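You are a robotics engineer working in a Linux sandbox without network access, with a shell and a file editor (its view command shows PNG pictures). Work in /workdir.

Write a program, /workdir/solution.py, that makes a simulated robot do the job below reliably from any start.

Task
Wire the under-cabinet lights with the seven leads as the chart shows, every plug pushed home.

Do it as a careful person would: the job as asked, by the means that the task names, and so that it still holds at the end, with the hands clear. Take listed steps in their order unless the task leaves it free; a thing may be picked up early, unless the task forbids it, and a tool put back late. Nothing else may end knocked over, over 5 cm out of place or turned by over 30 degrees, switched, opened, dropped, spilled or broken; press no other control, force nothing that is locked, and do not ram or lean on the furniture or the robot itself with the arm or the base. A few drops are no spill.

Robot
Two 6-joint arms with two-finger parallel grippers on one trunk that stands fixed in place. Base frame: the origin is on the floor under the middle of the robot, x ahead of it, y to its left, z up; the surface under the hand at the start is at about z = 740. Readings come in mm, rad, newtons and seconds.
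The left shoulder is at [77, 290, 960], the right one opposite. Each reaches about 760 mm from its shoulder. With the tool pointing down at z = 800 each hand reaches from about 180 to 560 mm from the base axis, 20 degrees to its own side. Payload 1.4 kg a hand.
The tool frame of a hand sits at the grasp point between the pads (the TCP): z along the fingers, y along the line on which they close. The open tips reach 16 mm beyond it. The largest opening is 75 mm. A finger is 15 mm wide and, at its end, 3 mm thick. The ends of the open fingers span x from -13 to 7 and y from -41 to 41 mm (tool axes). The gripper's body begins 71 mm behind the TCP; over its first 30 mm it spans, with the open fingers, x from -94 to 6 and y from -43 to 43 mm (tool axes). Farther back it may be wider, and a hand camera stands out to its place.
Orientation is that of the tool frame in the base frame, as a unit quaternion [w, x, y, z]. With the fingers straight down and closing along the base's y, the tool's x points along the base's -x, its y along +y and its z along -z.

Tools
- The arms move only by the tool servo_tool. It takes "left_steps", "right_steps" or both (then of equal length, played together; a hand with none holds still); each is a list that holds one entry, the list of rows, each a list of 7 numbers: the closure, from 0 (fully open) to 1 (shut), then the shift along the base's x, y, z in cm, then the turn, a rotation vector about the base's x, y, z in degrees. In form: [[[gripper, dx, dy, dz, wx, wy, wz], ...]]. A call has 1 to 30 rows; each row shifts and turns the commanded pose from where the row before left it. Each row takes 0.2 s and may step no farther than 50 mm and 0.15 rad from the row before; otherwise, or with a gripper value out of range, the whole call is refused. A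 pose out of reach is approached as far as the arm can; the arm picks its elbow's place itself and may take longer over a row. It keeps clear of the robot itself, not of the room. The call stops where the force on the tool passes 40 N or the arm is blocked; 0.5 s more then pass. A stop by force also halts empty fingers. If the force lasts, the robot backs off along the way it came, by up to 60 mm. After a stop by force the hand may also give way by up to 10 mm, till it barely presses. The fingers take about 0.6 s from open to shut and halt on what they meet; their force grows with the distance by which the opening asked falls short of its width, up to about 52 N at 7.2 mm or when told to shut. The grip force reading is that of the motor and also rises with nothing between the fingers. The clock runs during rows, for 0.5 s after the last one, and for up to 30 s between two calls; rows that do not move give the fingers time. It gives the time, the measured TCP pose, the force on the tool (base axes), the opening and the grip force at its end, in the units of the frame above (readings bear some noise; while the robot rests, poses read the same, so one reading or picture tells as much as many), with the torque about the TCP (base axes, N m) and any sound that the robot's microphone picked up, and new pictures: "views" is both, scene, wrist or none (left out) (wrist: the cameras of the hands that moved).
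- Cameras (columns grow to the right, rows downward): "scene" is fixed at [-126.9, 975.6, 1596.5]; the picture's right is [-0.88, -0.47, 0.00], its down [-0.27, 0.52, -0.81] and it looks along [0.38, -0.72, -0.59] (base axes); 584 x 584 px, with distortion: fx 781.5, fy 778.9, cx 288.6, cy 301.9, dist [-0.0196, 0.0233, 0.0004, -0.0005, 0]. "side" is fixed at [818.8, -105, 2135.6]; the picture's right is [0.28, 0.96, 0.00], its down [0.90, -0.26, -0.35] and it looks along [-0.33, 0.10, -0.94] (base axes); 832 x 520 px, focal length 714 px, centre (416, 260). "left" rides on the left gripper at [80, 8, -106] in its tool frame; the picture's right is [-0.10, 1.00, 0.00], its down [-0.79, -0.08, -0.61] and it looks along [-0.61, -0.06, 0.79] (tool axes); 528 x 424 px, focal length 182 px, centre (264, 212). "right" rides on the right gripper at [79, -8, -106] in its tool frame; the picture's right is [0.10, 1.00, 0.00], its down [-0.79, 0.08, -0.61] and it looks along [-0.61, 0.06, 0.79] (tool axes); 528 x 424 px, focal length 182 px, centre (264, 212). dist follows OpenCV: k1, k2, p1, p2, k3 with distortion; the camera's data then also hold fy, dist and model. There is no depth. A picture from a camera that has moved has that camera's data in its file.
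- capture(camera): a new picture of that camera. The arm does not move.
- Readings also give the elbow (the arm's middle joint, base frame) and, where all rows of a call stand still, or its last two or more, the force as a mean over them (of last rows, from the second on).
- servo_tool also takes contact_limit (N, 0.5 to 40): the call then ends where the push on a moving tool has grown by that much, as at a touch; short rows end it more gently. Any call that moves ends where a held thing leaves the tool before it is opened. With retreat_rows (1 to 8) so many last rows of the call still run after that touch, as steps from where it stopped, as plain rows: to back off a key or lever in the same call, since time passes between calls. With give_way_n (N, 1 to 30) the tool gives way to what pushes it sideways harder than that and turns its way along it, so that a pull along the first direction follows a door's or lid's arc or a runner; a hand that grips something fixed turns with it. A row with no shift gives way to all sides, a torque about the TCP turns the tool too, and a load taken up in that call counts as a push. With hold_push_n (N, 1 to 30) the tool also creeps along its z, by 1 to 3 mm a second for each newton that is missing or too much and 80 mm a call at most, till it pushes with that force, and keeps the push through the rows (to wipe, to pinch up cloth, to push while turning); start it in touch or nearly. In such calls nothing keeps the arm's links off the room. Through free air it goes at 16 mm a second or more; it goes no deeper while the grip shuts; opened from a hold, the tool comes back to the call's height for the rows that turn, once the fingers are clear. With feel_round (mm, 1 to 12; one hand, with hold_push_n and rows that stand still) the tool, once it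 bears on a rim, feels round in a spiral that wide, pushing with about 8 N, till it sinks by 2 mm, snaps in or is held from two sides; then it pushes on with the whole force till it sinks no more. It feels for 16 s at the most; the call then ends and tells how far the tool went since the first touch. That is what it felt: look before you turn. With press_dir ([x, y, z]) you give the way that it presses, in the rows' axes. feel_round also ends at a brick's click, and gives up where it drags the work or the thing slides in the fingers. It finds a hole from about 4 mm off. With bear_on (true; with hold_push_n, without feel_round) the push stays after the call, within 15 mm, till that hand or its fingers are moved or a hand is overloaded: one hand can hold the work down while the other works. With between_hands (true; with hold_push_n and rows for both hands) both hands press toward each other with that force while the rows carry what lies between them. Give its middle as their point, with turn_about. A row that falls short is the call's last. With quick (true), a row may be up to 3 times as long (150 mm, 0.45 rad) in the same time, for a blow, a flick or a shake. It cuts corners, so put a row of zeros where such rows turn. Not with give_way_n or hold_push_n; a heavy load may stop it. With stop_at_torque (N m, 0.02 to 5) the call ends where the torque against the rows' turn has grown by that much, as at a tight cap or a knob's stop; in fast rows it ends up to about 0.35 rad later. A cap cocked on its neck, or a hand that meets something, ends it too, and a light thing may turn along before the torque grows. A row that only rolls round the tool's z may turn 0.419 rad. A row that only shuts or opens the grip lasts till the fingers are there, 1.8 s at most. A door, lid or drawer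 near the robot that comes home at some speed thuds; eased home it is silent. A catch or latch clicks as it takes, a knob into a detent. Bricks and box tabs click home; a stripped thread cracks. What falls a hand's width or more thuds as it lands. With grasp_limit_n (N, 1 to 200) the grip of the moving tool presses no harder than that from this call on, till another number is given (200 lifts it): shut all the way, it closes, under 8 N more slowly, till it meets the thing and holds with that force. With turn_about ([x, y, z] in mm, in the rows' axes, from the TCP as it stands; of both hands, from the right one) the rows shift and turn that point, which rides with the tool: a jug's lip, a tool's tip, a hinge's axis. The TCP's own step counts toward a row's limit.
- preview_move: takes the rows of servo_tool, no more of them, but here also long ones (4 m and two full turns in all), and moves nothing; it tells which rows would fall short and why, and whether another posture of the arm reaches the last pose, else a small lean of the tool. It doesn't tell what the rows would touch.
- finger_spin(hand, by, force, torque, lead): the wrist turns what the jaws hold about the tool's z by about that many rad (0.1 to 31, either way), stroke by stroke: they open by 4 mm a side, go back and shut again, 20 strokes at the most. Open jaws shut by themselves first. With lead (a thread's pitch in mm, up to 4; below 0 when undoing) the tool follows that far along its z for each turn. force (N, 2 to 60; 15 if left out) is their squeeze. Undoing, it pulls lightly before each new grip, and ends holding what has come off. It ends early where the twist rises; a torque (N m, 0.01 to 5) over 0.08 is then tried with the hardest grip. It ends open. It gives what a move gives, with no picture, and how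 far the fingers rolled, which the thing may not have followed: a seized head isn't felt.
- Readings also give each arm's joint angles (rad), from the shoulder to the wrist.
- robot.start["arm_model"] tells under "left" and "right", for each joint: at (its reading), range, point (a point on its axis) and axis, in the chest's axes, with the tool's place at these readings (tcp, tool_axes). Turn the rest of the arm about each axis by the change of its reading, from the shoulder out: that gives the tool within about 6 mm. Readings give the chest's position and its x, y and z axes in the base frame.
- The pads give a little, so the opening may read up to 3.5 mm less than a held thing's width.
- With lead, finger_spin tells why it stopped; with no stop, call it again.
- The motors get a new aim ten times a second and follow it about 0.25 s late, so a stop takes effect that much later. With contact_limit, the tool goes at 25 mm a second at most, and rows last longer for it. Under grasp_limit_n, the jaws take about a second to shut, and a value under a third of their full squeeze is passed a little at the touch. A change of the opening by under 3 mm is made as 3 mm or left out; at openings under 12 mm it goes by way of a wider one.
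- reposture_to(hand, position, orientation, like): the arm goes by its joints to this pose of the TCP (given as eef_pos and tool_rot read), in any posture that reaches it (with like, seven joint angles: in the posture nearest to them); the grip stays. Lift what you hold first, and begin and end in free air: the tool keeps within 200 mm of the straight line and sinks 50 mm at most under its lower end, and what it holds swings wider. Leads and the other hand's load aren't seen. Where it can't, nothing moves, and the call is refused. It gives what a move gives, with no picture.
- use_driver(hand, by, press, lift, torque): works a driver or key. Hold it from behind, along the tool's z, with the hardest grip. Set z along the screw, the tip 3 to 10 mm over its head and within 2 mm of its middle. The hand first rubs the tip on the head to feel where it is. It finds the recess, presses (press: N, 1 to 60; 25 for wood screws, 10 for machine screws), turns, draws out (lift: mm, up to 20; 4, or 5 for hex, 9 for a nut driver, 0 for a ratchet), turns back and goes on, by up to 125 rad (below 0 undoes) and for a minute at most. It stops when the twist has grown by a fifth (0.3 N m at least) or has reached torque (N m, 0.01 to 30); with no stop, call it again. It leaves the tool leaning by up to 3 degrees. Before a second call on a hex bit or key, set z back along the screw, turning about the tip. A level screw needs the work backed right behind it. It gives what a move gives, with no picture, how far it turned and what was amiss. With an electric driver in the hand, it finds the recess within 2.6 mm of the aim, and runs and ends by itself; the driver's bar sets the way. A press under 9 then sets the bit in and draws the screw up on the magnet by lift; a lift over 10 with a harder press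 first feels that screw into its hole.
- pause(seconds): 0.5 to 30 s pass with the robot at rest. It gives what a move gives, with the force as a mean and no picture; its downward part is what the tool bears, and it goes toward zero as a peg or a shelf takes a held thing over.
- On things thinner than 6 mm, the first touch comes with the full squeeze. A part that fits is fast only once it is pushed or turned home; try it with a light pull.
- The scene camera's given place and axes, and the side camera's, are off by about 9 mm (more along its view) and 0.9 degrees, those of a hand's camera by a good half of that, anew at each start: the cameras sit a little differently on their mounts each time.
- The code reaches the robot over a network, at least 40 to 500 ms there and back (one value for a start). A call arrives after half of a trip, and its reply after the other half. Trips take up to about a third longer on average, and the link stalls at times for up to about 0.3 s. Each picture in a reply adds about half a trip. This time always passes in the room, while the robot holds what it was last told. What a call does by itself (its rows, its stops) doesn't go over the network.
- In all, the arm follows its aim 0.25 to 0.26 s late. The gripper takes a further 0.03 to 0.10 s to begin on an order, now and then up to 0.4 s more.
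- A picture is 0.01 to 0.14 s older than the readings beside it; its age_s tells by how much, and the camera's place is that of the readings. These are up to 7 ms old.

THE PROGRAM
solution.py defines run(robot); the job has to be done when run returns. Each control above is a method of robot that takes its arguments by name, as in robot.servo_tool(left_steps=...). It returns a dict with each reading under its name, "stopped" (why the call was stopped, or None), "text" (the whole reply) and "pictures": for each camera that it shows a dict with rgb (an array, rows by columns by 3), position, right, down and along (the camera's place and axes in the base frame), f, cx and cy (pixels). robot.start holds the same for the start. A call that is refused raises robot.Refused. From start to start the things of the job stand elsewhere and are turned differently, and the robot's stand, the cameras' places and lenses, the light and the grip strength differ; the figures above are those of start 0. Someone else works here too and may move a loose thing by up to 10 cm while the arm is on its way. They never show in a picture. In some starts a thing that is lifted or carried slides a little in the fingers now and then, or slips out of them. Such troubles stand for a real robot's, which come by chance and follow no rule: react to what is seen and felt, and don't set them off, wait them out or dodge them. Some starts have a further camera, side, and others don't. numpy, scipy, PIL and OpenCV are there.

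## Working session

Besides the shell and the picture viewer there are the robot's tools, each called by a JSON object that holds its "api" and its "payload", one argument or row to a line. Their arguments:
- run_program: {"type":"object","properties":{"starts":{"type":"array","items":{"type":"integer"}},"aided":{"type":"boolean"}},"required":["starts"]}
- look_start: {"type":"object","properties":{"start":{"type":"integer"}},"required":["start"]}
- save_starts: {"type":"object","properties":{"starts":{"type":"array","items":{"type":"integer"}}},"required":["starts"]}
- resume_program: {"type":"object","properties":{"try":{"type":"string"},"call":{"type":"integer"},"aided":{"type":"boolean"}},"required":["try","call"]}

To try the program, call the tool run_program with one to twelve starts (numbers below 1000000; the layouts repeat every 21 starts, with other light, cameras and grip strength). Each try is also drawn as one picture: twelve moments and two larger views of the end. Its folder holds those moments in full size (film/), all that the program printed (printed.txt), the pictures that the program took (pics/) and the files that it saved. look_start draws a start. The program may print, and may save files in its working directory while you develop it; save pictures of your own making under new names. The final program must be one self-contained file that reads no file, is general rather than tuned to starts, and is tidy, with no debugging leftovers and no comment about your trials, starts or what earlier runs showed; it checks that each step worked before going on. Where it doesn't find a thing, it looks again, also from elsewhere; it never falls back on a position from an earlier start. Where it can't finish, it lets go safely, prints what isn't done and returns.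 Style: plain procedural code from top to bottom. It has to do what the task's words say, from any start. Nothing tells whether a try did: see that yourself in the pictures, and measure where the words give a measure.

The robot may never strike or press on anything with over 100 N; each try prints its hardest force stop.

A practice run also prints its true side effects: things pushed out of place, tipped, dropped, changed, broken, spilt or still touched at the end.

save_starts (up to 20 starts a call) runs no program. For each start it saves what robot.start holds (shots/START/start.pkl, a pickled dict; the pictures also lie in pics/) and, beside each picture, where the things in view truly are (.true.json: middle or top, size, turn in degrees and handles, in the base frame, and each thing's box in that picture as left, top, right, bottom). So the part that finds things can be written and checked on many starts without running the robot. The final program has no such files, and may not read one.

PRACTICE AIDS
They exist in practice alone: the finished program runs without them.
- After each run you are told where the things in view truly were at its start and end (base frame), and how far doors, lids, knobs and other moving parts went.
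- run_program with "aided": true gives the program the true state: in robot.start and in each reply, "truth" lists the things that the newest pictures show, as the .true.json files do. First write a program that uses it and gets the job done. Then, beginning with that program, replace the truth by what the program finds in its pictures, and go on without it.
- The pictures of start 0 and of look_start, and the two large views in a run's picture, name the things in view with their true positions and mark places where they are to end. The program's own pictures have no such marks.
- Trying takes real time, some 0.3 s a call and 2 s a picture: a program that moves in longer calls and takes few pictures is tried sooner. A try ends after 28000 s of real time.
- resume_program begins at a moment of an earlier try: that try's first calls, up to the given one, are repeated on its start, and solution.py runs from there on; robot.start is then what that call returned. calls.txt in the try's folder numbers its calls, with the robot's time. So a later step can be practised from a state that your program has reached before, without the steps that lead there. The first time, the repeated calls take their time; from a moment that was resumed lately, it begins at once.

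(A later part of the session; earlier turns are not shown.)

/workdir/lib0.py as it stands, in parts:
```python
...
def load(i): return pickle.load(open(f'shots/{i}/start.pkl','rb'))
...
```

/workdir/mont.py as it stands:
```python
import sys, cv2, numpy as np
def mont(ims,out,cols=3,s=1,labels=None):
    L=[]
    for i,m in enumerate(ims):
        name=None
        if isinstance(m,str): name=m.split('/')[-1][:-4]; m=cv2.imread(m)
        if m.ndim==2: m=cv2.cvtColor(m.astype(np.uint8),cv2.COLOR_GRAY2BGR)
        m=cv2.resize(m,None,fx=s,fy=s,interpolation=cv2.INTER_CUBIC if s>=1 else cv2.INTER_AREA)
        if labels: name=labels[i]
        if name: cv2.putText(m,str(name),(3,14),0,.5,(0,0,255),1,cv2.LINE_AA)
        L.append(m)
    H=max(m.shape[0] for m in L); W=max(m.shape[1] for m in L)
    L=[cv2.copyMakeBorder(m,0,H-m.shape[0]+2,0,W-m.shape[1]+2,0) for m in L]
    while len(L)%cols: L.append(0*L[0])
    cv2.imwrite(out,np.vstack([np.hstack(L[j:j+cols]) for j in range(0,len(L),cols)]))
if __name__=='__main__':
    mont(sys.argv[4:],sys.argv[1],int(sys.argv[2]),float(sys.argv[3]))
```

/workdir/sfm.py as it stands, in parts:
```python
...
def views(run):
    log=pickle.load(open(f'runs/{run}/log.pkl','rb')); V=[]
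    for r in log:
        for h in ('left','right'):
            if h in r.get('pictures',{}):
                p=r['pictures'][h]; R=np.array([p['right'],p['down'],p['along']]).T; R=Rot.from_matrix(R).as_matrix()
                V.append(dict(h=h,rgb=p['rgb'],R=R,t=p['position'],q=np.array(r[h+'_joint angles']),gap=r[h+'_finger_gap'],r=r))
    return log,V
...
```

View /workdir/v/a.png

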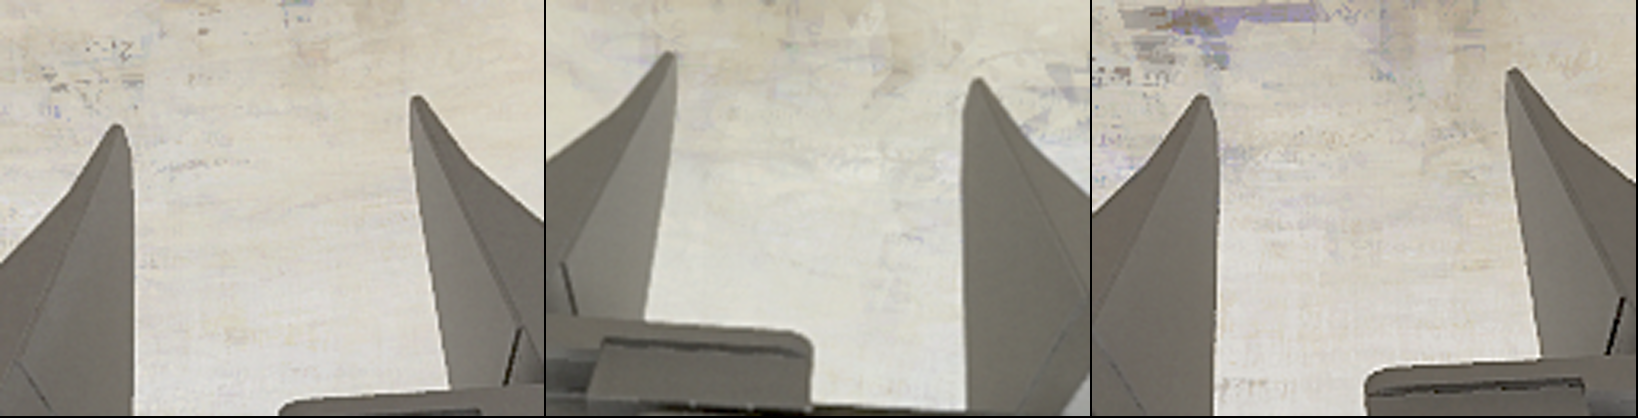

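```bash
cd /workdir; mkdir -p src; cat > src/a_core.py <<'E'
"""Wires the under-cabinet lights as the chart shows.

All places are in the batten's frame, in mm: x = 0 on the faces that bear the sockets,
y = 0 at the middle of the hub, z = 0 on the table. Poses are 4 x 4 matrices.
"""
import cv2
import numpy as np
from scipy.spatial.transform import Rotation

HANDS = ("left", "right")
SIDE = {"left": 1.0, "right": -1.0}
ARM = {}

# The units on the batten: middle (y), half width, colour.
UNITS = [(354.9, 38.3, "light"), (258.0, 38.3, "light"), (152.1, 53.7, "driver"), (0.0, 83.0, "hub"),
         (-147.0, 33.4, "switch"), (-251.0, 38.3, "light"), (-347.8, 38.3, "light"), (-444.6, 38.3, "light")]
SOCKETS = {"1 IN": 374.9, "1 OUT": 334.9, "2 IN": 278.0, "2 OUT": 238.0, "driver DC": 152.1,
           "hub A": 60.0, "hub DC": 20.0, "hub SWITCH": -20.0, "hub B": -60.0, "touch switch": -147.0,
           "3 IN": -231.0, "3 OUT": -271.0, "4 IN": -327.8, "4 OUT": -367.8, "5 IN": -424.6, "5 OUT": -464.6}
SOCKET_Z = 41.0
TINT = {"light": (200, 198, 192), "hub": (135, 137, 140), "driver": (58, 56, 54), "switch": (50, 100, 175),
        "batten": (115, 85, 55), "table": (205, 190, 160), "label": (230, 230, 230),
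        "steel": (160, 158, 150), "lens": (225, 222, 200)}
FOCAL = 181.8
CENTRE = np.array([263.5, 211.5])
CORNER = np.array([527, 423])


# ---------------------------------------------------------------- poses

def pose(place=(0, 0, 0), axes=None):
    matrix = np.eye(4)
    matrix[:3, 3] = place
    if axes is not None:
        matrix[:3, :3] = axes
    return matrix


def spin(vector):
    return cv2.Rodrigues(np.asarray(vector, float))[0]


def spin_of(axes):
    return Rotation.from_matrix(axes).as_rotvec()


def heading_axes(yaw, pitch=0.0, roll=0.0):
    """Axes whose x is turned by yaw and raised by pitch (degrees)."""
    return Rotation.from_euler("ZYX", [yaw, -pitch, roll], degrees=True).as_matrix()


def hand_pose(place, yaw, tilt):
    """Fingertips at this place, pointing down and leaning forward by tilt."""
    return pose(place, heading_axes(yaw, tilt) @ np.diag([-1.0, 1.0, -1.0]))


def inverse(matrix):
    return pose(-matrix[:3, 3] @ matrix[:3, :3], matrix[:3, :3].T)


def carry_points(matrix, points):
    return np.asarray(points, float) @ matrix[:3, :3].T + matrix[:3, 3]


def nudged(matrix, step):
    """The pose shifted by step[:3] and turned by step[3:] about its own origin."""
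    return pose(matrix[:3, 3] + step[:3], spin(step[3:]) @ matrix[:3, :3])


def offset(target, matrix):
    """The step that nudges a pose on to the target."""
    return np.r_[target[:3, 3] - matrix[:3, 3], spin_of(target[:3, :3] @ matrix[:3, :3].T)]


def yaw_of(vector):
    return np.degrees(np.arctan2(vector[1], vector[0]))


def wrap(degrees):
    return (degrees + 180.0) % 360.0 - 180.0


def unit(vectors):
    return vectors / (np.linalg.norm(vectors, axis=-1, keepdims=True) + 1e-9)


def cross_matrix(v):
    return np.array([[0, -v[2], v[1]], [v[2], 0, -v[0]], [-v[1], v[0], 0]])


# ---------------------------------------------------------------- the arms

JOINTS = [0, 1, 3, 4, 5, 6]
# What sets a true camera pose apart from the read one: the place of the arm's base (6), the camera's
# seat (6), the joints' zeros (6), their sag under load (4) and the play of the first joint (1).
ERROR_MEAN = np.r_[-520, 0, -735, 0, -0.012, 0, np.zeros(12), np.radians([0.05, 0.03, 0.33, 0.85, -0.1])]
ERROR_SPREAD = np.r_[200, 200, 10, 0.008, 0.012, 0.02, [5] * 3, [0.007] * 3,
                     np.radians([0.7, 0.7, 0.7, 2, 2, 4]), np.radians([0.04, 0.06, 0.15, 0.4, 0.05])]
UNMODELLED = np.diag([0.7 ** 2] * 3 + [0.0025 ** 2] * 3)


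def chain(hand, angles):
    """Joint axes, points on them and the tool's pose in the base frame."""
    model = ARM[hand]["model"]
    frame, axes, points = pose(ARM[hand]["chest"]), [], []
    for joint, angle in zip(JOINTS, angles):
        axis, point = unit(np.array(model["axis"][joint])), np.array(model["point"][joint])
        axes.append(frame[:3, :3] @ axis)
        points.append(carry_points(frame, point))
        turn = spin(axis * (angle - model["at"][joint]))
        frame = frame @ pose(point - turn @ point, turn)
    tool = pose(model["tcp"], Rotation.from_matrix(np.transpose(model["tool_axes"])).as_matrix())
    return np.array(axes), np.array(points), frame @ tool


def joints_for(hand, tool, angles=None):
    """Joint angles for a pose in the base frame, and whether they reach it with some room to spare."""
    limits = np.array(ARM[hand]["model"]["range"])[JOINTS]
    low, high = limits[:, 0] + 0.04, limits[:, 1] - 0.04
    low[2] = 0.55
    if angles is None:
        angles = [-SIDE[hand] * np.arctan2(tool[1, 3] - 300 * SIDE[hand], tool[0, 3] - 60), 0.6, 1.6, 0.6, 1.57, 0]
    angles = np.array(angles, float)
    scale = np.array([1, 1, 1, 200, 200, 200.0])
    for _ in range(25):
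        axes, points, now = chain(hand, angles)
        miss = offset(tool, now) * scale
        if np.linalg.norm(miss) < 0.05:
            return angles, True
        slope = np.c_[np.cross(axes, now[:3, 3] - points), axes].T * scale[:, None]
        step = np.linalg.solve(slope.T @ slope + 4 * np.eye(6), slope.T @ miss)
        angles = np.clip(angles + step / max(1.0, 2 * np.abs(step).max()), low, high)
    return angles, False


def posture(hand, angles, tool, swing):
    """All that the error model needs to know of a posture."""
    axes, points, _ = chain(hand, angles)
    masses = [(1, 0.9, (points[1] + points[2]) / 2), (2, 1.0, (points[2] + points[3]) / 2),
              (3, 0.45, (points[3] + points[4]) / 2), (4, 0.4, points[5]), (5, 0.6, points[5] + 50 * tool[:3, 2])]
    bend = np.c_[np.eye(6), np.zeros((6, 5))]
    for joint in range(1, 5):
        lever = sum(mass * (place - points[joint]) for link, mass, place in masses if link >= joint) / 1000
        bend[joint, 5 + joint] = 9.81 * (axes[joint][1] * lever[0] - axes[joint][0] * lever[1])
    bend[0, 10] = swing
    return {"axes": axes, "points": points, "bend": bend, "tool": tool}


def true_camera(hand, state):
    """The camera's pose in the batten's frame, and its slope with respect to the arm's errors."""
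    errors = ARM[hand]["errors"]
    base = nudged(np.eye(4), errors[:6])
    frame = base
    for axis, point, angle in zip(state["axes"], state["points"], state["bend"] @ errors[12:]):
        turn = spin(axis * angle)
        frame = frame @ pose(point - turn @ point, turn)
    camera = frame @ state["tool"] @ ARM[hand]["mount"] @ nudged(np.eye(4), errors[6:12])
    axes, points = state["axes"] @ base[:3, :3].T, carry_points(base, state["points"])
    slope = np.zeros((6, len(errors)))
    slope[:, :6] = np.eye(6)
    slope[:3, 3:6] = -cross_matrix(camera[:3, 3] - base[:3, 3])
    slope[:3, 6:9] = slope[3:, 9:12] = camera[:3, :3]
    slope[:, 12:] = np.c_[np.cross(axes, camera[:3, 3] - points), axes].T @ state["bend"]
    return camera, slope


def calibrate(hand):
    """Fits the arm's errors to all sightings of the batten so far."""
    arm = ARM[hand]
    for _ in range(2 if len(arm["sightings"]) > 6 else 4):
        weight = np.diag(ERROR_SPREAD ** -2.0)
        pull = weight @ (ERROR_MEAN - arm["errors"])
        for state, seen, spread in arm["sightings"][:8] + arm["sightings"][8:][-50:]:
            camera, slope = true_camera(hand, state)
            miss, trust = offset(seen, camera), np.linalg.inv(spread + UNMODELLED)
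            if len(arm["sightings"]) > 8:
                trust = trust / (1 + miss @ trust @ miss / 40)
            weight += slope.T @ trust @ slope
            pull += slope.T @ trust @ miss
        arm["doubt"] = np.linalg.inv(weight)
        arm["errors"] = arm["errors"] + arm["doubt"] @ pull


def camera_at(hand, state):
    """The modelled camera pose, set right by the latest sighting if that was near by."""
    camera = true_camera(hand, state)[0]
    near, rest = ARM[hand]["rest"]
    apart = offset(camera, near) / [90, 90, 90, 0.4, 0.4, 0.4]
    return camera @ nudged(np.eye(4), rest * np.exp(-apart @ apart))


def tips(hand):
    """Where the fingertips truly are."""
    return camera_at(hand, ARM[hand]["state"]) @ ARM[hand]["tips"]


def reading_for(hand, target):
    """The tool pose that is read when the fingertips are at the target, its joint angles, and if it's in reach."""
    arm = ARM[hand]
    base = nudged(np.eye(4), arm["errors"][:6])
    tool, angles = inverse(base) @ target @ inverse(arm["mount"] @ arm["tips"]), None
    for _ in range(3):
        angles, within = joints_for(hand, tool, angles)
        swing = np.sign(angles[0] - arm["angles"][0]) if abs(angles[0] - arm["angles"][0]) > 0.006 else arm["swing"]
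        tool = tool @ inverse(camera_at(hand, posture(hand, angles, tool, swing)) @ arm["tips"]) @ target
    return tool, angles, within


def take_readings(reply):
    for hand in HANDS:
        arm = ARM[hand]
        w, x, y, z = reply[hand + "_tool_rot"]
        arm["tool"] = pose(reply[hand + "_eef_pos"], Rotation.from_quat([x, y, z, w]).as_matrix())
        angles = np.array(reply[hand + "_joint angles"])[JOINTS]
        if abs(angles[0] - arm.get("angles", angles)[0]) > 0.005:
            arm["swing"] = np.sign(angles[0] - arm["angles"][0])
        arm["angles"] = angles
        arm["state"] = posture(hand, angles, arm["tool"], arm["swing"])
        arm["gap"] = reply[hand + "_finger_gap"]
        arm["force"] = np.array(reply[hand + "_contact_force"])


def set_up_arms(start):
    for hand in HANDS:
        ARM[hand] = {"model": start["arm_model"][hand], "chest": np.array(start["chest position"]), "swing": 0.0,
                     "errors": ERROR_MEAN.copy(), "doubt": np.diag(ERROR_SPREAD ** 2), "sightings": [],
                     "rest": (np.eye(4), np.zeros(6)), "closure": 0.0}
    take_readings(start)
    for hand in HANDS:
        arm, picture = ARM[hand], start["pictures"][hand]
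        axes = Rotation.from_matrix(np.transpose([picture["right"], picture["down"], picture["along"]])).as_matrix()
        arm["mount"] = inverse(arm["tool"]) @ pose(picture["position"], axes)
        arm["tips"] = inverse(arm["mount"]) @ pose([0, 0, 16])
        arm["aim"] = arm["tool"]
E
cat > src/b_batten.py <<'E'


# ---------------------------------------------------------------- pictures

def project(camera, points):
    local = (np.asarray(points, float) - camera[:3, 3]) @ camera[:3, :3]
    return FOCAL * local[..., :2] / np.maximum(local[..., 2:], 1.0) + CENTRE


def rays(camera, pixels):
    flat = (np.asarray(pixels, float) - CENTRE) / FOCAL
    return np.concatenate([flat, np.ones_like(flat[..., :1])], -1) @ camera[:3, :3].T


def on_level(camera, pixels, height):
    ray = rays(camera, pixels)
    return camera[:3, 3] + ray * (height - camera[2, 3]) / np.minimum(ray[..., 2:], -1e-3)


def sample(image, pixels, how=cv2.INTER_LINEAR):
    shape = pixels.shape[:-1]
    if pixels.size == 0:
        return np.zeros(shape + image.shape[2:], image.dtype)
    grid = np.asarray(pixels, np.float32).reshape(-1, shape[-1], 2)
    values = cv2.remap(image, grid[..., 0], grid[..., 1], how, borderMode=cv2.BORDER_REPLICATE)
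    return values.reshape(shape + image.shape[2:])


def blur(image, sigma):
    return cv2.GaussianBlur(np.asarray(image, np.float32), (0, 0), sigma)


def peaks(profiles):
    """Place (in samples) and height of the highest peak of each row; no height where it is at an end."""
    index, row = 1 + np.argmax(profiles[:, 1:-1], 1), np.arange(len(profiles))
    before, top, after = profiles[row, index - 1], profiles[row, index], profiles[row, index + 1]
    shift = 0.5 * (before - after) / np.minimum(before - 2 * top + after, -1e-9)
    return index + np.clip(shift, -0.5, 0.5), np.where((top >= before) & (top >= after), top, 0.0)


def pixel_slope(camera, points, normals):
    """How far points move along image normals for each mm that they move in space."""
    local = (points - camera[:3, 3]) @ camera[:3, :3]
    slope = np.c_[normals, -np.sum(normals * local[:, :2], 1) / local[:, 2]] * FOCAL / local[:, 2:]
    return slope @ camera[:3, :3].T


def clear_of_gripper(hand, gap):
    """The pixels that the hand's own gripper doesn't cover."""
    arm = ARM[hand]
    camera = inverse(arm["tips"])
    covered = np.zeros(CORNER[::-1] + 1, np.uint8)
    shapes = [[(x, y, z) for x in (-92, 8) for y in (-50, 50) for z in (-86, -116)]]
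    for side in (1, -1):
        shapes.append([(x, side * (gap / 2 + y), z) for x, y, z in
                       [(3, 0, 0), (-5, 0, 0), (3, 3, 0), (-85, 0, -82), (0, 0, -82), (4, 17, -82), (-85, 17, -82)]])
    for shape in shapes:
        cv2.fillConvexPoly(covered, cv2.convexHull(np.rint(project(camera, shape)).astype(np.int32)), 1)
    covered[330:, 170:360] = 1
    margin = 5 if "fingers" in arm else 21
    covered = cv2.dilate(covered, np.ones((margin, margin), np.uint8))
    covered[:2] = covered[-2:] = covered[:, :2] = covered[:, -2:] = 1
    return 1 - covered


def in_sight(view, pixels):
    return sample(view["clear"], pixels, cv2.INTER_NEAREST) > 0


def measure_fingertips(hand, views):
    """Finds where the fingertips lie before the camera, from pictures with the hand open."""
    arm = ARM[hand]
    grey = np.quantile([view["image"].mean(2) for view in views], 0.7, axis=0).astype(np.float32)
    found = []
    for side in (1, -1):
        guess = project(inverse(arm["tips"]), [0, side * 39, 0])
        across, down = np.meshgrid(np.arange(-30, 30, 0.1), np.arange(-22, 36, 0.1))
        patch = sample(grey, guess + np.stack([across, down], -1))
        dark = patch < (np.quantile(patch[-100:], 0.2) + np.median(patch[:120])) / 2
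        _, labels, stats, _ = cv2.connectedComponentsWithStats(dark.astype(np.uint8))
        finger = labels == 1 + np.argmax(stats[1:, cv2.CC_STAT_AREA])
        row = np.argmax(finger.sum(1) >= 28)
        found.append(guess + [np.mean(across[row + 15][finger[row + 15]]), down[row, 0]])
    ray = unit(rays(np.eye(4), found))
    apart = arm["tips"][:3, 1] * (views[0]["gap"] + FINGER_END)
    depth = np.linalg.lstsq(np.c_[ray[0], -ray[1]], apart, rcond=None)[0]
    middle = depth @ ray / 2
    if np.linalg.norm(middle - arm["tips"][:3, 3]) > 22:
        return False
    arm["tips"] = pose(middle, arm["tips"][:3, :3])
    arm["fingers"] = found
    return True


FINGER_END = 2.5


# ---------------------------------------------------------------- the batten

def batten_edges():
    """Points on the batten's clear edges: place, run, outward way, step in colour, whether only an outline."""
    edges = []

    def line(first, last, count, outward, inside, outside, outline=False):
        first, last = np.array(first, float), np.array(last, float)
        for part in (np.arange(count) + 0.5) / count:
            edges.append((first + (last - first) * part, unit(last - first), outward,
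                          unit(np.subtract(TINT[outside], TINT[inside])), outline))

    for y, half, kind in UNITS:
        if kind in ("light", "switch"):
            line((0, y - half + 5, 23.5), (0, y + half - 5, 23.5), 4, (0, 0, -1), kind, "batten")
            x, radius, z = (52.9, 26.4, 63.1) if kind == "light" else (53.2, 19.6, 63.8)
            for angle in np.radians(np.arange(0, 360, 30) if kind == "light" else np.arange(-90, 91, 30)):
                outward = np.array([np.cos(angle), np.sin(angle), 0])
                middle, run = np.array([x, y, z]) + radius * outward, np.cross([0, 0, 1], outward)
                line(middle - run, middle + run, 1, outward, *(("lens", "steel") if kind == "light" else ("steel", kind)))
        else:
            wide = 38.1 if kind == "driver" else 72.8
            for x, way in ((34.9, -1), (75.9, 1)):
                line((x, y - wide + 3, 61.4), (x, y + wide - 3, 61.4), 8, (way, 0, 0), "label", kind)
            for way in (1, -1):
                line((38, y + way * wide, 61.4), (73, y + way * wide, 61.4), 3, (0, way, 0), "label", kind)
        for way in (1, -1) if kind != "driver" else ():
            line((6, y + way * half, 61), (60, y + way * half, 61), 4, (0, way, 0), kind, "batten", True)
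            line((0, y + way * half, 26.5), (0, y + way * half, 53), 3, (0, way, 0), kind, "batten", True)
    line((2.7, -528, 0), (2.7, 419, 0), 60, (0, 0, -1), "batten", "table")
    for y, way in ((419.0, 1), (-528.7, -1)):
        line((2.7, y, 3), (2.7, y, 23), 3, (0, way, 0), "batten", "table", True)
    return [np.array(column) for column in zip(*edges)]


EDGES = batten_edges()
SOCKET_PLACES = np.array([(0.0, y, SOCKET_Z) for y in SOCKETS.values()])
TAKEN = {}


def behind_units(eye, points):
    low = np.array([(1.5, y - half + 1.5, 23.5) for y, half, _ in UNITS])
    high = np.array([(92, y + half - 1.5, 59.5) for y, half, _ in UNITS])
    way = (eye - points + 1e-6)[:, None]
    first, last = (low - points[:, None]) / way, (high - points[:, None]) / way
    return (np.maximum(np.minimum(first, last).max(2), 0) < np.maximum(first, last).min(2)).any(1)


def find_socket(view, camera, name, reach):
    """The pixel at the middle of an empty socket, looked for within reach (mm); None if it doesn't show."""
    place = np.array([0, SOCKETS[name], SOCKET_Z])
    steps = np.arange(-22, 23) * 0.5
    across, up = np.meshgrid(steps, steps, indexing="ij")
    pixels = project(camera, place + np.stack([0 * up, across, up], -1))
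    if not in_sight(view, pixels[12:33:10, 12:33:10]).all():
        return None
    patch = sample(view["image"], pixels, cv2.INTER_CUBIC)
    grey, size, least = patch.mean(2), 4.0, 4.0
    if name == "driver DC":
        radius = np.hypot(across, up)[10:35, 10:35]
        ring = np.exp(-((radius - 3.7) / 1.0) ** 2) - 0.45 * np.exp(-((radius - 3.7) / 2.2) ** 2)
        ring -= ring.mean()
        response, least = cv2.filter2D(grey, -1, ring / np.abs(ring).sum()), 0.6
    else:
        if name == "touch switch":
            grey, size = patch[..., 2] - 0.5 * patch[..., 0], 3.0
        elif name == "hub SWITCH":
            size, least = 2.6, 2.5
        response = blur(grey, 1.6 * size) - blur(grey, size)
    i, j = np.unravel_index(np.argmax(np.where(np.hypot(across, up) <= reach, response, -1e9)), response.shape)
    if response[i, j] < max(least, response[i - 1:i + 2, j - 1:j + 2].max()):
        return None
    shift = peaks(np.array([response[i - 1:i + 2, j], response[i, j - 1:j + 2]]))[0] - 1
    return project(camera, place + [0, steps[i] + 0.5 * shift[0], steps[j] + 0.5 * shift[1]])


def match_batten(view, camera, reach, with_sockets):
    """Model points, image normals, where along these the picture has them, and their weights."""
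    points, run, outward, colour, outline = EDGES
    eye = camera[:3, 3]
    pixels = project(camera, points)
    normals = unit((project(camera, points + run) - pixels) @ [[0, 1], [-1, 0]])
    out = np.sum((project(camera, points + outward) - pixels) * normals, 1)
    normals *= np.sign(out)[:, None]
    keep = in_sight(view, pixels) & (np.abs(out) > 0.12) & ((points - eye) @ camera[:3, 2] > 40)
    keep &= ~(outline & (np.sum((eye - points) * outward, 1) > -5)) & ~behind_units(eye, points)
    points, pixels, normals, colour = points[keep], pixels[keep], normals[keep], colour[keep]
    steps = np.arange(-reach - 1, reach + 1.01, 0.5)
    grid = pixels[:, None, None] + steps[:, None] * normals[:, None, None] \
        + np.array([-1.3, 0, 1.3])[:, None, None] * (normals @ [[0, 1], [-1, 0]])[:, None, None]
    profiles = np.einsum("nasc,nc->ns", sample(view["image"], grid, cv2.INTER_CUBIC), colour) / 3
    index, height = peaks(profiles[:, 2:] - profiles[:, :-2])
    found = np.sum(normals * pixels, 1) + steps[1] + 0.5 * index
    rows = [np.c_[points, normals, found, np.ones(len(found))][height > 7]]
    for name, place in zip(SOCKETS, SOCKET_PLACES) if with_sockets else ():
        distance = np.linalg.norm(eye - place)
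        if name not in TAKEN and distance < 330 and -eye[0] > 0.45 * distance:
            pixel = find_socket(view, camera, name, np.clip(reach * distance / FOCAL, 2.5, 5))
            if pixel is not None:
                rows.append([[*place, 1, 0, pixel[0], 5.0], [*place, 0, 1, pixel[1], 5.0]])
    rows = np.vstack(rows)
    return rows[:, :3], rows[:, 3:5], rows[:, 5], rows[:, 6], int(keep.sum())


def track_batten(view, guess, spread, reaches, camera=None):
    """The camera pose that best fits the batten's picture and the guess; how firmly, and how much of it matched."""
    camera = guess if camera is None else camera
    trust = np.linalg.inv(spread)
    for reach in reaches:
        points, normals, found, weights, tried = match_batten(view, camera, reach, reach <= 3)
        for scale in (0.7 * reach, 0.4 * reach, 0.25 * reach):
            miss = found - np.sum(project(camera, points) * normals, 1)
            slope = pixel_slope(camera, points, normals)
            slope = np.c_[-slope, np.cross(slope, points - camera[:3, 3])]
            weight = weights / (1 + (miss / scale) ** 2) ** 2 / max(0.4, 0.5 * scale) ** 2
            firmness = slope.T * weight @ slope
            camera = nudged(camera, np.linalg.solve(firmness + trust, slope.T * weight @ miss + trust @ offset(guess, camera)))
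    return camera, firmness, int(np.sum(np.abs(miss) < 0.6)), tried


def new_view(hand, picture):
    arm = ARM[hand]
    return {"hand": hand, "image": blur(picture["rgb"], 0.6), "gap": arm["gap"], "state": arm["state"],
            "clear": clear_of_gripper(hand, arm["gap"]), "camera": true_camera(hand, arm["state"])[0]}


def note_sighting(view, camera, firmness):
    arm = ARM[view["hand"]]
    arm["sightings"].append((view["state"], camera, np.linalg.inv(firmness + np.diag([1e-4] * 3 + [10.0] * 3))))
    calibrate(view["hand"])


def place_view(view):
    """Sets a picture's camera pose by the batten in it, and learns from that."""
    arm = ARM[view["hand"]]
    guess, slope = true_camera(view["hand"], view["state"])
    spread = slope @ arm["doubt"] @ slope.T + UNMODELLED
    reaches = (9, 6, 4, 3, 2, 2) if len(arm["sightings"]) < 5 else (3, 2, 2)
    camera, firmness, matched, tried = track_batten(view, guess, spread, reaches)
    view["matched"] = (matched, tried)
    view["placed"] = matched >= max(25, 0.4 * tried)
    if view["placed"]:
        note_sighting(view, camera, firmness)
        rest = inverse(true_camera(view["hand"], view["state"])[0]) @ camera
        arm["rest"] = (camera, offset(rest, np.eye(4)))
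    view["camera"] = camera_at(view["hand"], view["state"])


def first_sighting(view):
    """Finds the batten with nothing known of its place, starting from the blue touch switch."""
    arm = ARM[view["hand"]]
    image = view["image"]
    blue = (image[..., 2] > 1.35 * image[..., 0] + 8) & (image[..., 2] > 1.15 * image[..., 1])
    blue = cv2.morphologyEx(blue.astype(np.uint8), cv2.MORPH_CLOSE, np.ones((5, 5), np.uint8))
    _, _, stats, middles = cv2.connectedComponentsWithStats(cv2.erode(blue, np.ones((5, 5), np.uint8)))
    chance, best = np.random.default_rng(0), (0, 0, None, None)
    for blob in 1 + np.argsort(-stats[1:, cv2.CC_STAT_AREA])[:3]:
        guess, slope = true_camera(view["hand"], view["state"])
        spread = slope @ arm["doubt"] @ slope.T + UNMODELLED
        for _ in range(25):
            start = nudged(guess, np.r_[0, 0, 0, chance.normal(0, 0.035, 3)])
            start[:2, 3] += [30, UNITS[4][0]] - on_level(start, middles[blob], 52)[:2] + chance.normal(0, 7, 2)
            camera, firmness, matched, tried = track_batten(view, guess, spread, (12, 9, 6, 4, 3, 2), start)
            if matched > best[0]:
                best = (matched, tried, camera, firmness)
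        view["matched"] = best[:2]
        if best[0] >= max(70, 0.6 * best[1]):
            note_sighting(view, *best[2:])
            return True
    return False
E
cat > build.py <<'E'
import glob,sys
def text(upto='z'): return ''.join(open(f).read() for f in sorted(glob.glob('/workdir/src/*.py')) if f.split('/')[-1][0]<=upto)
def module(upto='z'):
    import types; m=types.ModuleType('sol'); src=text(upto); open('/tmp/sol_dev.py','w').write(src); exec(compile(src,'/tmp/sol_dev.py','exec'),m.__dict__); return m
E
cat > t2.py <<'E'
import build,pickle,time,numpy as np,cv2
from mont import mont
np.set_printoptions(suppress=True,linewidth=200,precision=2)
S=build.module(); ims=[]
for run in ('003_start11','003_start7','003_start3'):
    log=pickle.load(open(f'runs/{run}/log.pkl','rb')); S.set_up_arms(log[0]); V={'left':[],'right':[]}; E=[]; t=time.time()
    for r in log[::-1]:
        S.take_readings(r)
        for h in S.HANDS:
            if h in r.get('pictures',{}):
                v=S.new_view(h,r['pictures'][h]); g=v['camera']
                if not S.ARM[h]['sightings']: print(h,S.first_sighting(v),v['matched'],round(time.time()-t,1)); continue
                S.place_view(v); V[h].append(v); E.append(np.r_[S.offset(v['camera'],g),v['matched']])
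    E=np.array(E); print(run,time.time()-t,np.median(abs(E),0)*[1,1,1,57,57,57,1,1],(E[:,6]/E[:,7]).min())
    for h in S.HANDS:
        a=S.ARM[h]; ok=S.measure_fingertips(h,[v for v in V[h] if v['gap']>70]); e=a['errors']
        print(h,ok,e[:3],np.degrees(e[3:6]),e[6:9],np.degrees(e[9:]),'tips in tool',(a['mount']@S.nudged(np.eye(4),e[6:12])@a['tips'])[:3,3])
        for op in (1,0):
            v=[v for v in V[h] if (v['gap']>70)==op][0]; im=v['image'][...,::-1].copy(); im[...,2]+=70*(1-S.clear_of_gripper(h,v['gap'])); ims.append(np.clip(im[160:,100:430],0,255).astype(np.uint8))
mont(ims[:4],'v/a.png',4,1.2)
E
python3 t2.py
```

```text
right True (187, 184) 0.6
left True (171, 179) 1.8
003_start11 2.6907174587249756 [  0.25   0.44   0.16   0.05   0.05   0.1  147.5  155.5 ] 0.8731343283582089
left True [-492.2    -8.49 -741.89] [-0.01 -0.67  0.06] [ 0.71 -6.55 -8.56] [-0.25  0.07  0.09 -0.02  0.02  0.08  0.98 -0.02 -5.77  0.05  0.03  0.34  0.76 -0.03] tips in tool [ 7.32 -0.24 14.03]
right True [-485.29   -5.18 -741.76] [-0.03 -0.71 -0.53] [-1.37  5.32 -5.32] [ 0.14 -0.4  -0.19 -0.2  -0.12  0.39  1.36 -2.27 -3.17  0.06  0.06  0.35  0.71 -0.05] tips in tool [ 7.27 -0.69 12.72]
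right True (163, 162) 0.6
left True (156, 160) 1.6
003_start7 2.420448064804077 [  0.27   0.37   0.17   0.06   0.05   0.09 136.   136.  ] 0.8942307692307693
left True [-478.61 -105.82 -742.43] [-0.12 -1.54 -0.08] [ 2.3  -0.25 -3.6 ] [ 0.06 -0.14 -0.16  0.03  1.02 -0.25  1.28  0.13  1.5   0.05  0.05  0.4   0.73 -0.04] tips in tool [ 7.53  1.05 14.11]
right True [-485.39 -106.26 -743.61] [-0.07 -1.   -0.16] [-3.47 -2.03  6.77] [ 0.21 -0.21 -0.03 -0.05  0.31  0.04  1.25 -0.25  0.57  0.06  0.03  0.31  0.66 -0.04] tips in tool [ 6.99 -0.35 13.29]
right True (169, 171) 0.5
left False (27, 92) 2.4
left True (139, 144) 2.9
003_start3 3.517834424972534 [  0.35   0.44   0.19   0.05   0.05   0.1  136.   148.  ] 0.8026315789473685
left True [-536.25  -54.45 -738.2 ] [ 0.16 -0.92 -0.07] [-1.88  0.59 -0.48] [ 0.21 -0.12 -0.    0.03  0.94  0.2   1.03  0.69 -3.    0.04  0.03  0.39  0.79 -0.04] tips in tool [ 7.81  0.38 13.42]
right True [-535.11  -54.67 -742.98] [-0.01 -0.77 -0.09] [-1.55  5.88  8.49] [-0.06 -0.04 -0.01 -0.03 -0.06  0.14  2.05 -0.36 -1.31  0.06  0.06  0.36  0.6  -0.04] tips in tool [ 7.51 -0.47 13.74]
```

View /workdir/v/a.png

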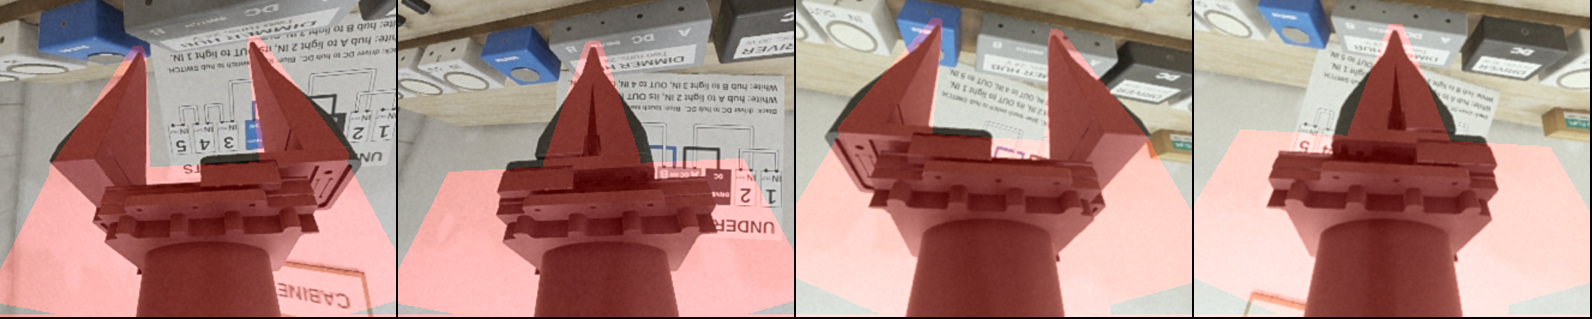

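```bash
cd /workdir
python3 - <<'E'
import re
s=open('src/a_core.py').read()
s=s.replace('pose([0, 0, 16])','pose([7.4, 0, 13.5])').replace('-520, 0, -735, 0, -0.012, 0','-510, 0, -742, 0, -0.015, 0')
open('src/a_core.py','w').write(s)
s=open('src/b_batten.py').read()
s=s.replace("for x in (-92, 8) for y in (-50, 50) for z in (-86, -116)","for x in (-98, -6) for y in (-48, 48) for z in (-82, -112)")
s=s.replace("[(3, 0, 0), (-5, 0, 0), (3, 3, 0), (-85, 0, -82), (0, 0, -82), (4, 17, -82), (-85, 17, -82)]","[(0, 0, 0), (-6, 0, 0), (0, 3, 0), (-90, 0, -82), (0, 0, -82), (0, 17, -60), (0, 19, -80), (-90, 17, -82)]")
open('src/b_batten.py','w').write(s)
E
cat > src/c_motion.py <<'E'


# ---------------------------------------------------------------- moving and looking

def play(robot, paths, pace=40.0, rest=0, pictures=False, **options):
    """Runs the hands along their lists of base-frame poses, all in one call if it holds them."""
    rows = {}
    for hand, path in paths.items():
        arm, rows[hand] = ARM[hand], []
        for aim in path:
            step = offset(aim, arm["aim"])
            count = int(np.ceil(max(np.linalg.norm(step[:3]) / pace, np.linalg.norm(step[3:]) / 0.13, 0.1)))
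            rows[hand] += [[arm["closure"], *step[:3] / count / 10, *np.degrees(step[3:]) / count]] * count
            arm["aim"] = aim
    length = max(map(len, rows.values())) + rest
    for hand in rows:
        rows[hand] += [[ARM[hand]["closure"], 0, 0, 0, 0, 0, 0]] * (length - len(rows[hand]))
    for first in range(0, length, 30):
        steps = {hand + "_steps": [np.array(rows[hand][first:first + 30], float).tolist()] for hand in rows}
        if pictures and first + 30 >= length:
            steps["views"] = "wrist"
        reply = robot.servo_tool(**steps, **options)
        take_readings(reply)
        if reply["stopped"]:
            for hand in rows:
                ARM[hand]["aim"] = ARM[hand]["tool"]
            break
    return reply


def move(robot, hand, *targets, **options):
    """Moves the fingertips through these poses."""
    return play(robot, {hand: [reading_for(hand, target)[0] for target in targets]}, **options)


def settle(robot, hand, target, within=0.6, tries=5):
    """Steers out what the joints' friction leaves of a move; gives the distance that remains."""
    arm = ARM[hand]
    for _ in range(tries):
        miss = offset(reading_for(hand, target)[0], arm["tool"])
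        if np.linalg.norm(miss[:3]) < within and np.linalg.norm(miss[3:]) < 0.012:
            break
        play(robot, {hand: [nudged(arm["aim"], miss)]})
    return np.linalg.norm(offset(target, tips(hand))[:3])


def set_gap(hand, gap):
    ARM[hand]["closure"] = float(np.clip(1 - gap / 75.0, 0, 1))


def view_from(robot, hand, reply=None):
    if reply is None or hand not in (reply.get("pictures") or {}):
        reply = robot.capture(camera=hand)
    return new_view(hand, reply["pictures"][hand])


def look(robot, hand, reply=None):
    view = view_from(robot, hand, reply)
    place_view(view)
    return view
E
cat > dev.py <<'E'
import sys,pickle,time; sys.path.insert(0,'/workdir')
import numpy as np, cv2, build
np.set_printoptions(suppress=True,linewidth=200,precision=2)
S=build.module(); globals().update({k:v for k,v in S.__dict__.items() if k[0]!='_'})
class Rec:
    def __init__(s,robot): s.r=robot; s.start=robot.start; s.Refused=robot.Refused; s.log=[('start',{},robot.start)]; s.n=0
    def __getattr__(s,k):
        f=getattr(s.r,k)
        def g(**a):
            r=f(**a); s.n+=1; s.log.append((k,a,r)); s.last=r; return r
        return g
def boot(robot):
    set_up_arms(robot.start); V={h:[] for h in HANDS}
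    for k,(x,y,z,yaw,tilt) in enumerate([(380,130,900,0,10),(330,300,900,0,-5),(400,400,860,15,25),(400,200,850,-20,35),(330,330,930,-30,0)]):
        r=play(robot,{h:[hand_pose([x,SIDE[h]*y,z],SIDE[h]*yaw,tilt)] for h in HANDS},rest=1,pictures=True)
        for h in HANDS:
            v=view_from(robot,h,r); V[h].append(v)
            if not ARM[h]['sightings']: first_sighting(v)
            else: place_view(v)
    for h in HANDS: print(h,[v['matched'] for v in V[h]],measure_fingertips(h,V[h]),ARM[h]['errors'][:3])
    return V
def snap(robot): pickle.dump((ARM,dict(TAKEN)),open(f'state{robot.n}.pkl','wb')); print('snap',robot.n)
def restore(robot,path):
    a,t=pickle.load(open(path,'rb')); ARM.update(a); TAKEN.update(t)
def tplugs(r,b):
    return [(t['name'],np.array(t['centre'])-[*b,740],t['yaw']+90,t['tilt']) for t in r['truth'] if 'plug' in t['name']]
def say(robot,h,tag=''):
    r=robot.last; print(robot.n,tag,'t',r.get('t'),'tips',tips(h)[:3,3],'aim-tool',offset(ARM[h]['aim'],ARM[h]['tool'])[:3],'F',r[h+'_contact_force'],'gap',r[h+'_finger_gap'],r[h+'_grip_force'],r['stopped'],{k:v for k,v in r.items() if not any(s in k for s in('left','right','chest','pictures','text','truth','stopped')) and k!='t'})
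E
cat > solution.py <<'E'
import sys; sys.path.insert(0,'/workdir')
from dev import *
def run(robot):
    robot=Rec(robot); boot(robot); b=(511.3,5.0); h='left'; out=[]
    snap(robot)
    c=np.array([406-511.3,271-5.,0]); yaw=27; u=heading_axes(yaw)[:,0]; c=c+u*(1-2)
    set_gap(h,30); r=move(robot,h,hand_pose(c+[0,0,35],yaw,30),pictures=True); out.append(look(robot,h,r)); say(robot,h)
    print(tplugs(r,b))
    settle(robot,h,hand_pose(c+[0,0,12],yaw,30)); say(robot,h)
    r=move(robot,h,hand_pose(c+[0,0,-12],yaw,30),contact_limit=4,pace=2,pictures=True); out.append(look(robot,h,r)); say(robot,h,'touch'); print(r['text'][:300])
    play(robot,{h:[ARM[h]['aim']]},rest=2); say(robot,h)
    z=tips(h)[2,3]; settle(robot,h,hand_pose(c+[0,0,z+1],yaw,30)); say(robot,h)
    out.append(look(robot,h))
    set_gap(h,0); r=play(robot,{h:[ARM[h]['aim']]},rest=3,pictures=True); out.append(look(robot,h,r)); say(robot,h,'shut')
    # side look
    o='right'; r=move(robot,h,hand_pose(c+[0,0,60],yaw,30),pictures=True); out.append(look(robot,h,r)); say(robot,h); print(tplugs(r,b))
    snap(robot)
    r=move(robot,h,hand_pose([-110,130,150],0,30),pictures=True); out.append(look(robot,h,r)); say(robot,h); print(tplugs(r,b))
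    r=move(robot,o,hand_pose([-110,20,130],75,40),pictures=True); out.append(look(robot,o,r)); say(robot,o)
    r=robot.capture(camera='scene')
    r=move(robot,h,hand_pose([-110,130,330],0,30),pictures=True); say(robot,h); print(tplugs(r,b))
    r=robot.capture(camera='scene')
    pickle.dump(out,open('views.pkl','wb'))
E
```

```text
(no output)
```

{"api": "run_program", "payload": {
  "starts": [11],
  "aided": true
}}

```text
start 11: the program ran to its end; ended at 33 s after 23 calls; force stops 0; side effects: uc white0 lead b is still touched; picture: runs/004_start11/film.png
truly, at the start (base frame, mm): white lead middle [303.0, 254.0, 743.0]; white plug middle [379.0, 325.0, 747.0], turned -64.0 degrees; white plug middle [406.0, 271.0, 747.0], turned -63.0 degrees; white lead middle [242.0, 177.0, 744.0]; white plug middle [345.0, 203.0, 747.0], turned -92.0 degrees; white plug middle [343.0, 146.0, 747.0], turned -92.0 degrees; blue lead middle [343.0, 123.0, 743.0]; blue plug middle [448.0, 157.0, 747.0], turned -88.0 degrees; blue plug middle [450.0, 97.0, 747.0], turned -88.0 degrees; white lead middle [266.0, -60.0, 743.0]; white plug middle [349.0, 3.0, 747.0], turned -68.0 degrees; white plug middle [370.0, -51.0, 747.0], turned -71.0 degrees; white lead middle [262.0, -106.0, 745.0]; white plug middle [369.0, -112.0, 747.0], turned -108.0 degrees; white plug middle [347.0, -168.0, 747.0], turned -110.0 degrees; black lead middle [356.0, -289.0, 743.0]
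truly, at the end (base frame, mm): white lead middle [319.0, 140.0, 934.0]; white plug middle [300.0, 189.0, 762.0], turned 79.0 degrees; white plug middle [398.0, 136.0, 1071.0], turned -89.0 degrees; white lead middle [243.0, 171.0, 743.0]; white plug middle [345.0, 187.0, 747.0], turned -91.0 degrees; white plug middle [343.0, 146.0, 747.0], turned -92.0 degrees; blue lead middle [343.0, 123.0, 743.0]; blue plug middle [448.0, 157.0, 747.0], turned -88.0 degrees; blue plug middle [450.0, 97.0, 747.0], turned -88.0 degrees; white lead middle [266.0, -60.0, 743.0]; white plug middle [349.0, 3.0, 747.0], turned -68.0 degrees; white plug middle [370.0, -51.0, 747.0], turned -71.0 degrees; white lead middle [262.0, -106.0, 745.0]; white plug middle [369.0, -112.0, 747.0], turned -108.0 degrees; white plug middle [347.0, -168.0, 747.0], turned -110.0 degrees; black lead middle [356.0, -289.0, 743.0]
 266.02    2.02] aim-tool [0. 0. 0.] F [0.0, 0.5, -0.3] gap 30.7 0.1 None {}
15  t 23.2 tips [-106.53  265.9     3.25] aim-tool [1.64 0.86 1.53] F [-0.4, 0.4, 0.1] gap 30.7 0.0 None {}
17 shut t 25.1 tips [-106.13  266.32    3.2 ] aim-tool [0.94 1.26 1.53] F [0.8, -0.8, 0.5] gap 13.1 54.5 None {}
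18  t 26.2 tips [-109.92  265.32   55.7 ] aim-tool [3.73 0.2  3.86] F [-0.6, 0.5, -1.2] gap 13.1 54.9 None {}
[('white plug', array([-132.3,  320. ,    7. ]), 26.0, 90), ('white plug', array([-110.3,  266. ,   60. ]), 28.0, 90), ('white plug', array([-167.3,  197. ,    7. ]), 2.0, 90), ('white plug', array([-168.3,  141. ,    7. ]), -2.0, 88), ('blue plug', array([-63.3, 152. ,   7. ]), 2.0, 90), ('blue plug', array([-61.3,  92. ,   7. ]), 2.0, 90), ('white plug', array([-162.3,   -2. ,    7. ]), 22.0, 90), ('white plug', array([-141.3,  -56. ,    7. ]), 19.0, 90), ('white plug', array([-142.3, -117. ,    7. ]), -18.0, 89), ('white plug', array([-164.3, -173. ,    7. ]), -20.0, 90)]
snap 18
19  t 28.0 tips [-111.02  131.12  150.82] aim-tool [ 1.21 -0.79 -0.77] F [-1.4, 1.3, 0.2] gap 13.1 55.3 None {}
[('white plug', array([-139.3,  317. ,    8. ]), 154.0, 88), ('white plug', array([-111.3,  131. ,  155. ]), 1.0, 90), ('white plug', array([-167.3,  197. ,    7. ]), 2.0, 90), ('white plug', array([-168.3,  141. ,    7. ]), -2.0, 88), ('blue plug', array([-63.3, 152. ,   7. ]), 2.0, 90), ('blue plug', array([-61.3,  92. ,   7. ]), 2.0, 90), ('white plug', array([-162.3,   -2. ,    7. ]), 22.0, 90), ('white plug', array([-141.3,  -56. ,    7. ]), 19.0, 90), ('white plug', array([-142.3, -117. ,    7. ]), -18.0, 89), ('white plug', array([-164.3, -173. ,    7. ]), -20.0, 90)]
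20  t 30.8 tips [-111.49   18.71  130.52] aim-tool [ 2.13  0.43 -0.34] F [-1.1, -1.1, 0.1] gap 74.9 0.1 None {}
22  t 32.7 tips [-113.42  130.82  326.75] aim-tool [ 2.95 -1.75  3.26] F [-2.1, 1.5, -2.3] gap 13.1 55.3 None {}
[('white plug', array([-211.3,  184. ,   22. ]), 169.0, 14), ('white plug', array([-113.3,  131. ,  331. ]), 1.0, 90), ('white plug', array([-166.3,  182. ,    7. ]), -1.0, 90), ('white plug', array([-168.3,  141. ,    7. ]), -2.0, 88), ('blue plug', array([-63.3, 152. ,   7. ]), 2.0, 90), ('blue plug', array([-61.3,  92. ,   7. ]), 2.0, 90), ('white plug', array([-162.3,   -2. ,    7. ]), 22.0, 90), ('white plug', array([-141.3,  -56. ,    7. ]), 19.0, 90), ('white plug', array([-142.3, -117. ,    7. ]), -18.0, 89), ('white plug', array([-164.3, -173. ,    7. ]), -20.0, 90)]
```

```bash
cd /workdir; R=runs/004_start11; head -16 $R/printed.txt | cut -c1-260; ls $R/pics | grep png | tr '\n' ' '; python3 - <<'E'
import pickle,numpy as np,glob,cv2
from mont import mont
V=pickle.load(open('runs/004_start11/views.pkl','rb'))
ims=[np.clip(v['image'][110:260,170:370][::-1,::-1,::-1],0,255).astype(np.uint8) for v in V]
ims=[cv2.resize(m,None,fx=2.6,fy=2.6,interpolation=cv2.INTER_CUBIC) for m in (ims[0],ims[2],ims[3],ims[4],ims[5],ims[6])]
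sc=[cv2.imread(f)[60:450,30:550] for f in sorted(glob.glob('runs/004_start11/pics/*scene.png'))[1:]]
mont(ims+sc+[np.clip(V[6]['image'][:390,:520,::-1],0,255).astype(np.uint8)],'v/a.png',3,1)
E
```

```text
left [(160, 186), (120, 124), (90, 90), (157, 164), (69, 73)] True [-494.82   -8.47 -744.29]
right [(181, 203), (116, 130), (106, 99), (152, 157), (84, 90)] True [-488.43   -6.29 -742.39]
snap 5
6  t 13.6 tips [-105.53  264.75   36.36] aim-tool [-0.84  0.04 -1.61] F [-0.3, 0.8, 0.7] gap 30.7 0.1 None {}
[('white plug', array([-132.3,  320. ,    7. ]), 26.0, 90), ('white plug', array([-105.3,  266. ,    7. ]), 27.0, 90), ('white plug', array([-166.3,  198. ,    7. ]), -2.0, 89), ('white plug', array([-168.3,  141. ,    7. ]), -2.0, 88), ('blue plug', array([-6
8  t 15.4 tips [-106.02  265.75   11.88] aim-tool [-0.85  0.84 -2.21] F [0.1, -0.2, 0.5] gap 30.7 0.2 None {}
9 touch t 17.5 tips [-107.24  266.02    2.02] aim-tool [0. 0. 0.] F [0.0, 0.2, 1.2] gap 30.7 0.2 stopped in row 7 (left hand): the force on the tool changed by as much as was asked; the commanded pose now lies on the row's line, as far along as the tool got {}
t: 17.5
left_eef_pos: [403.3, 270.0, 759.0]
left_tool_rot: [0.263, -0.274, 0.924, 0.045]
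left_contact_force: [0.0, 0.2, 1.2]
left_ft_torque: [0.04, 0.02, 0.0]
left_finger_gap: 30.7
left_grip_force: 0.2
left_joint angles: [0.155, 0.426, 0.0, 2.367, -0.106, 1.871, 0.663]
left_elbow: [187.0, 279.9, 120
000_left.png 000_right.png 000_scene.png 000_side.png 001_left.png 001_right.png 002_left.png 002_right.png 003_left.png 003_right.png 005_left.png 005_right.png 006_left.png 006_right.png 007_left.png 011_left.png 019_left.png 020_left.png 022_left.png 023_left.png 024_right.png 026_scene.png 027_left.png 028_scene.png 
```

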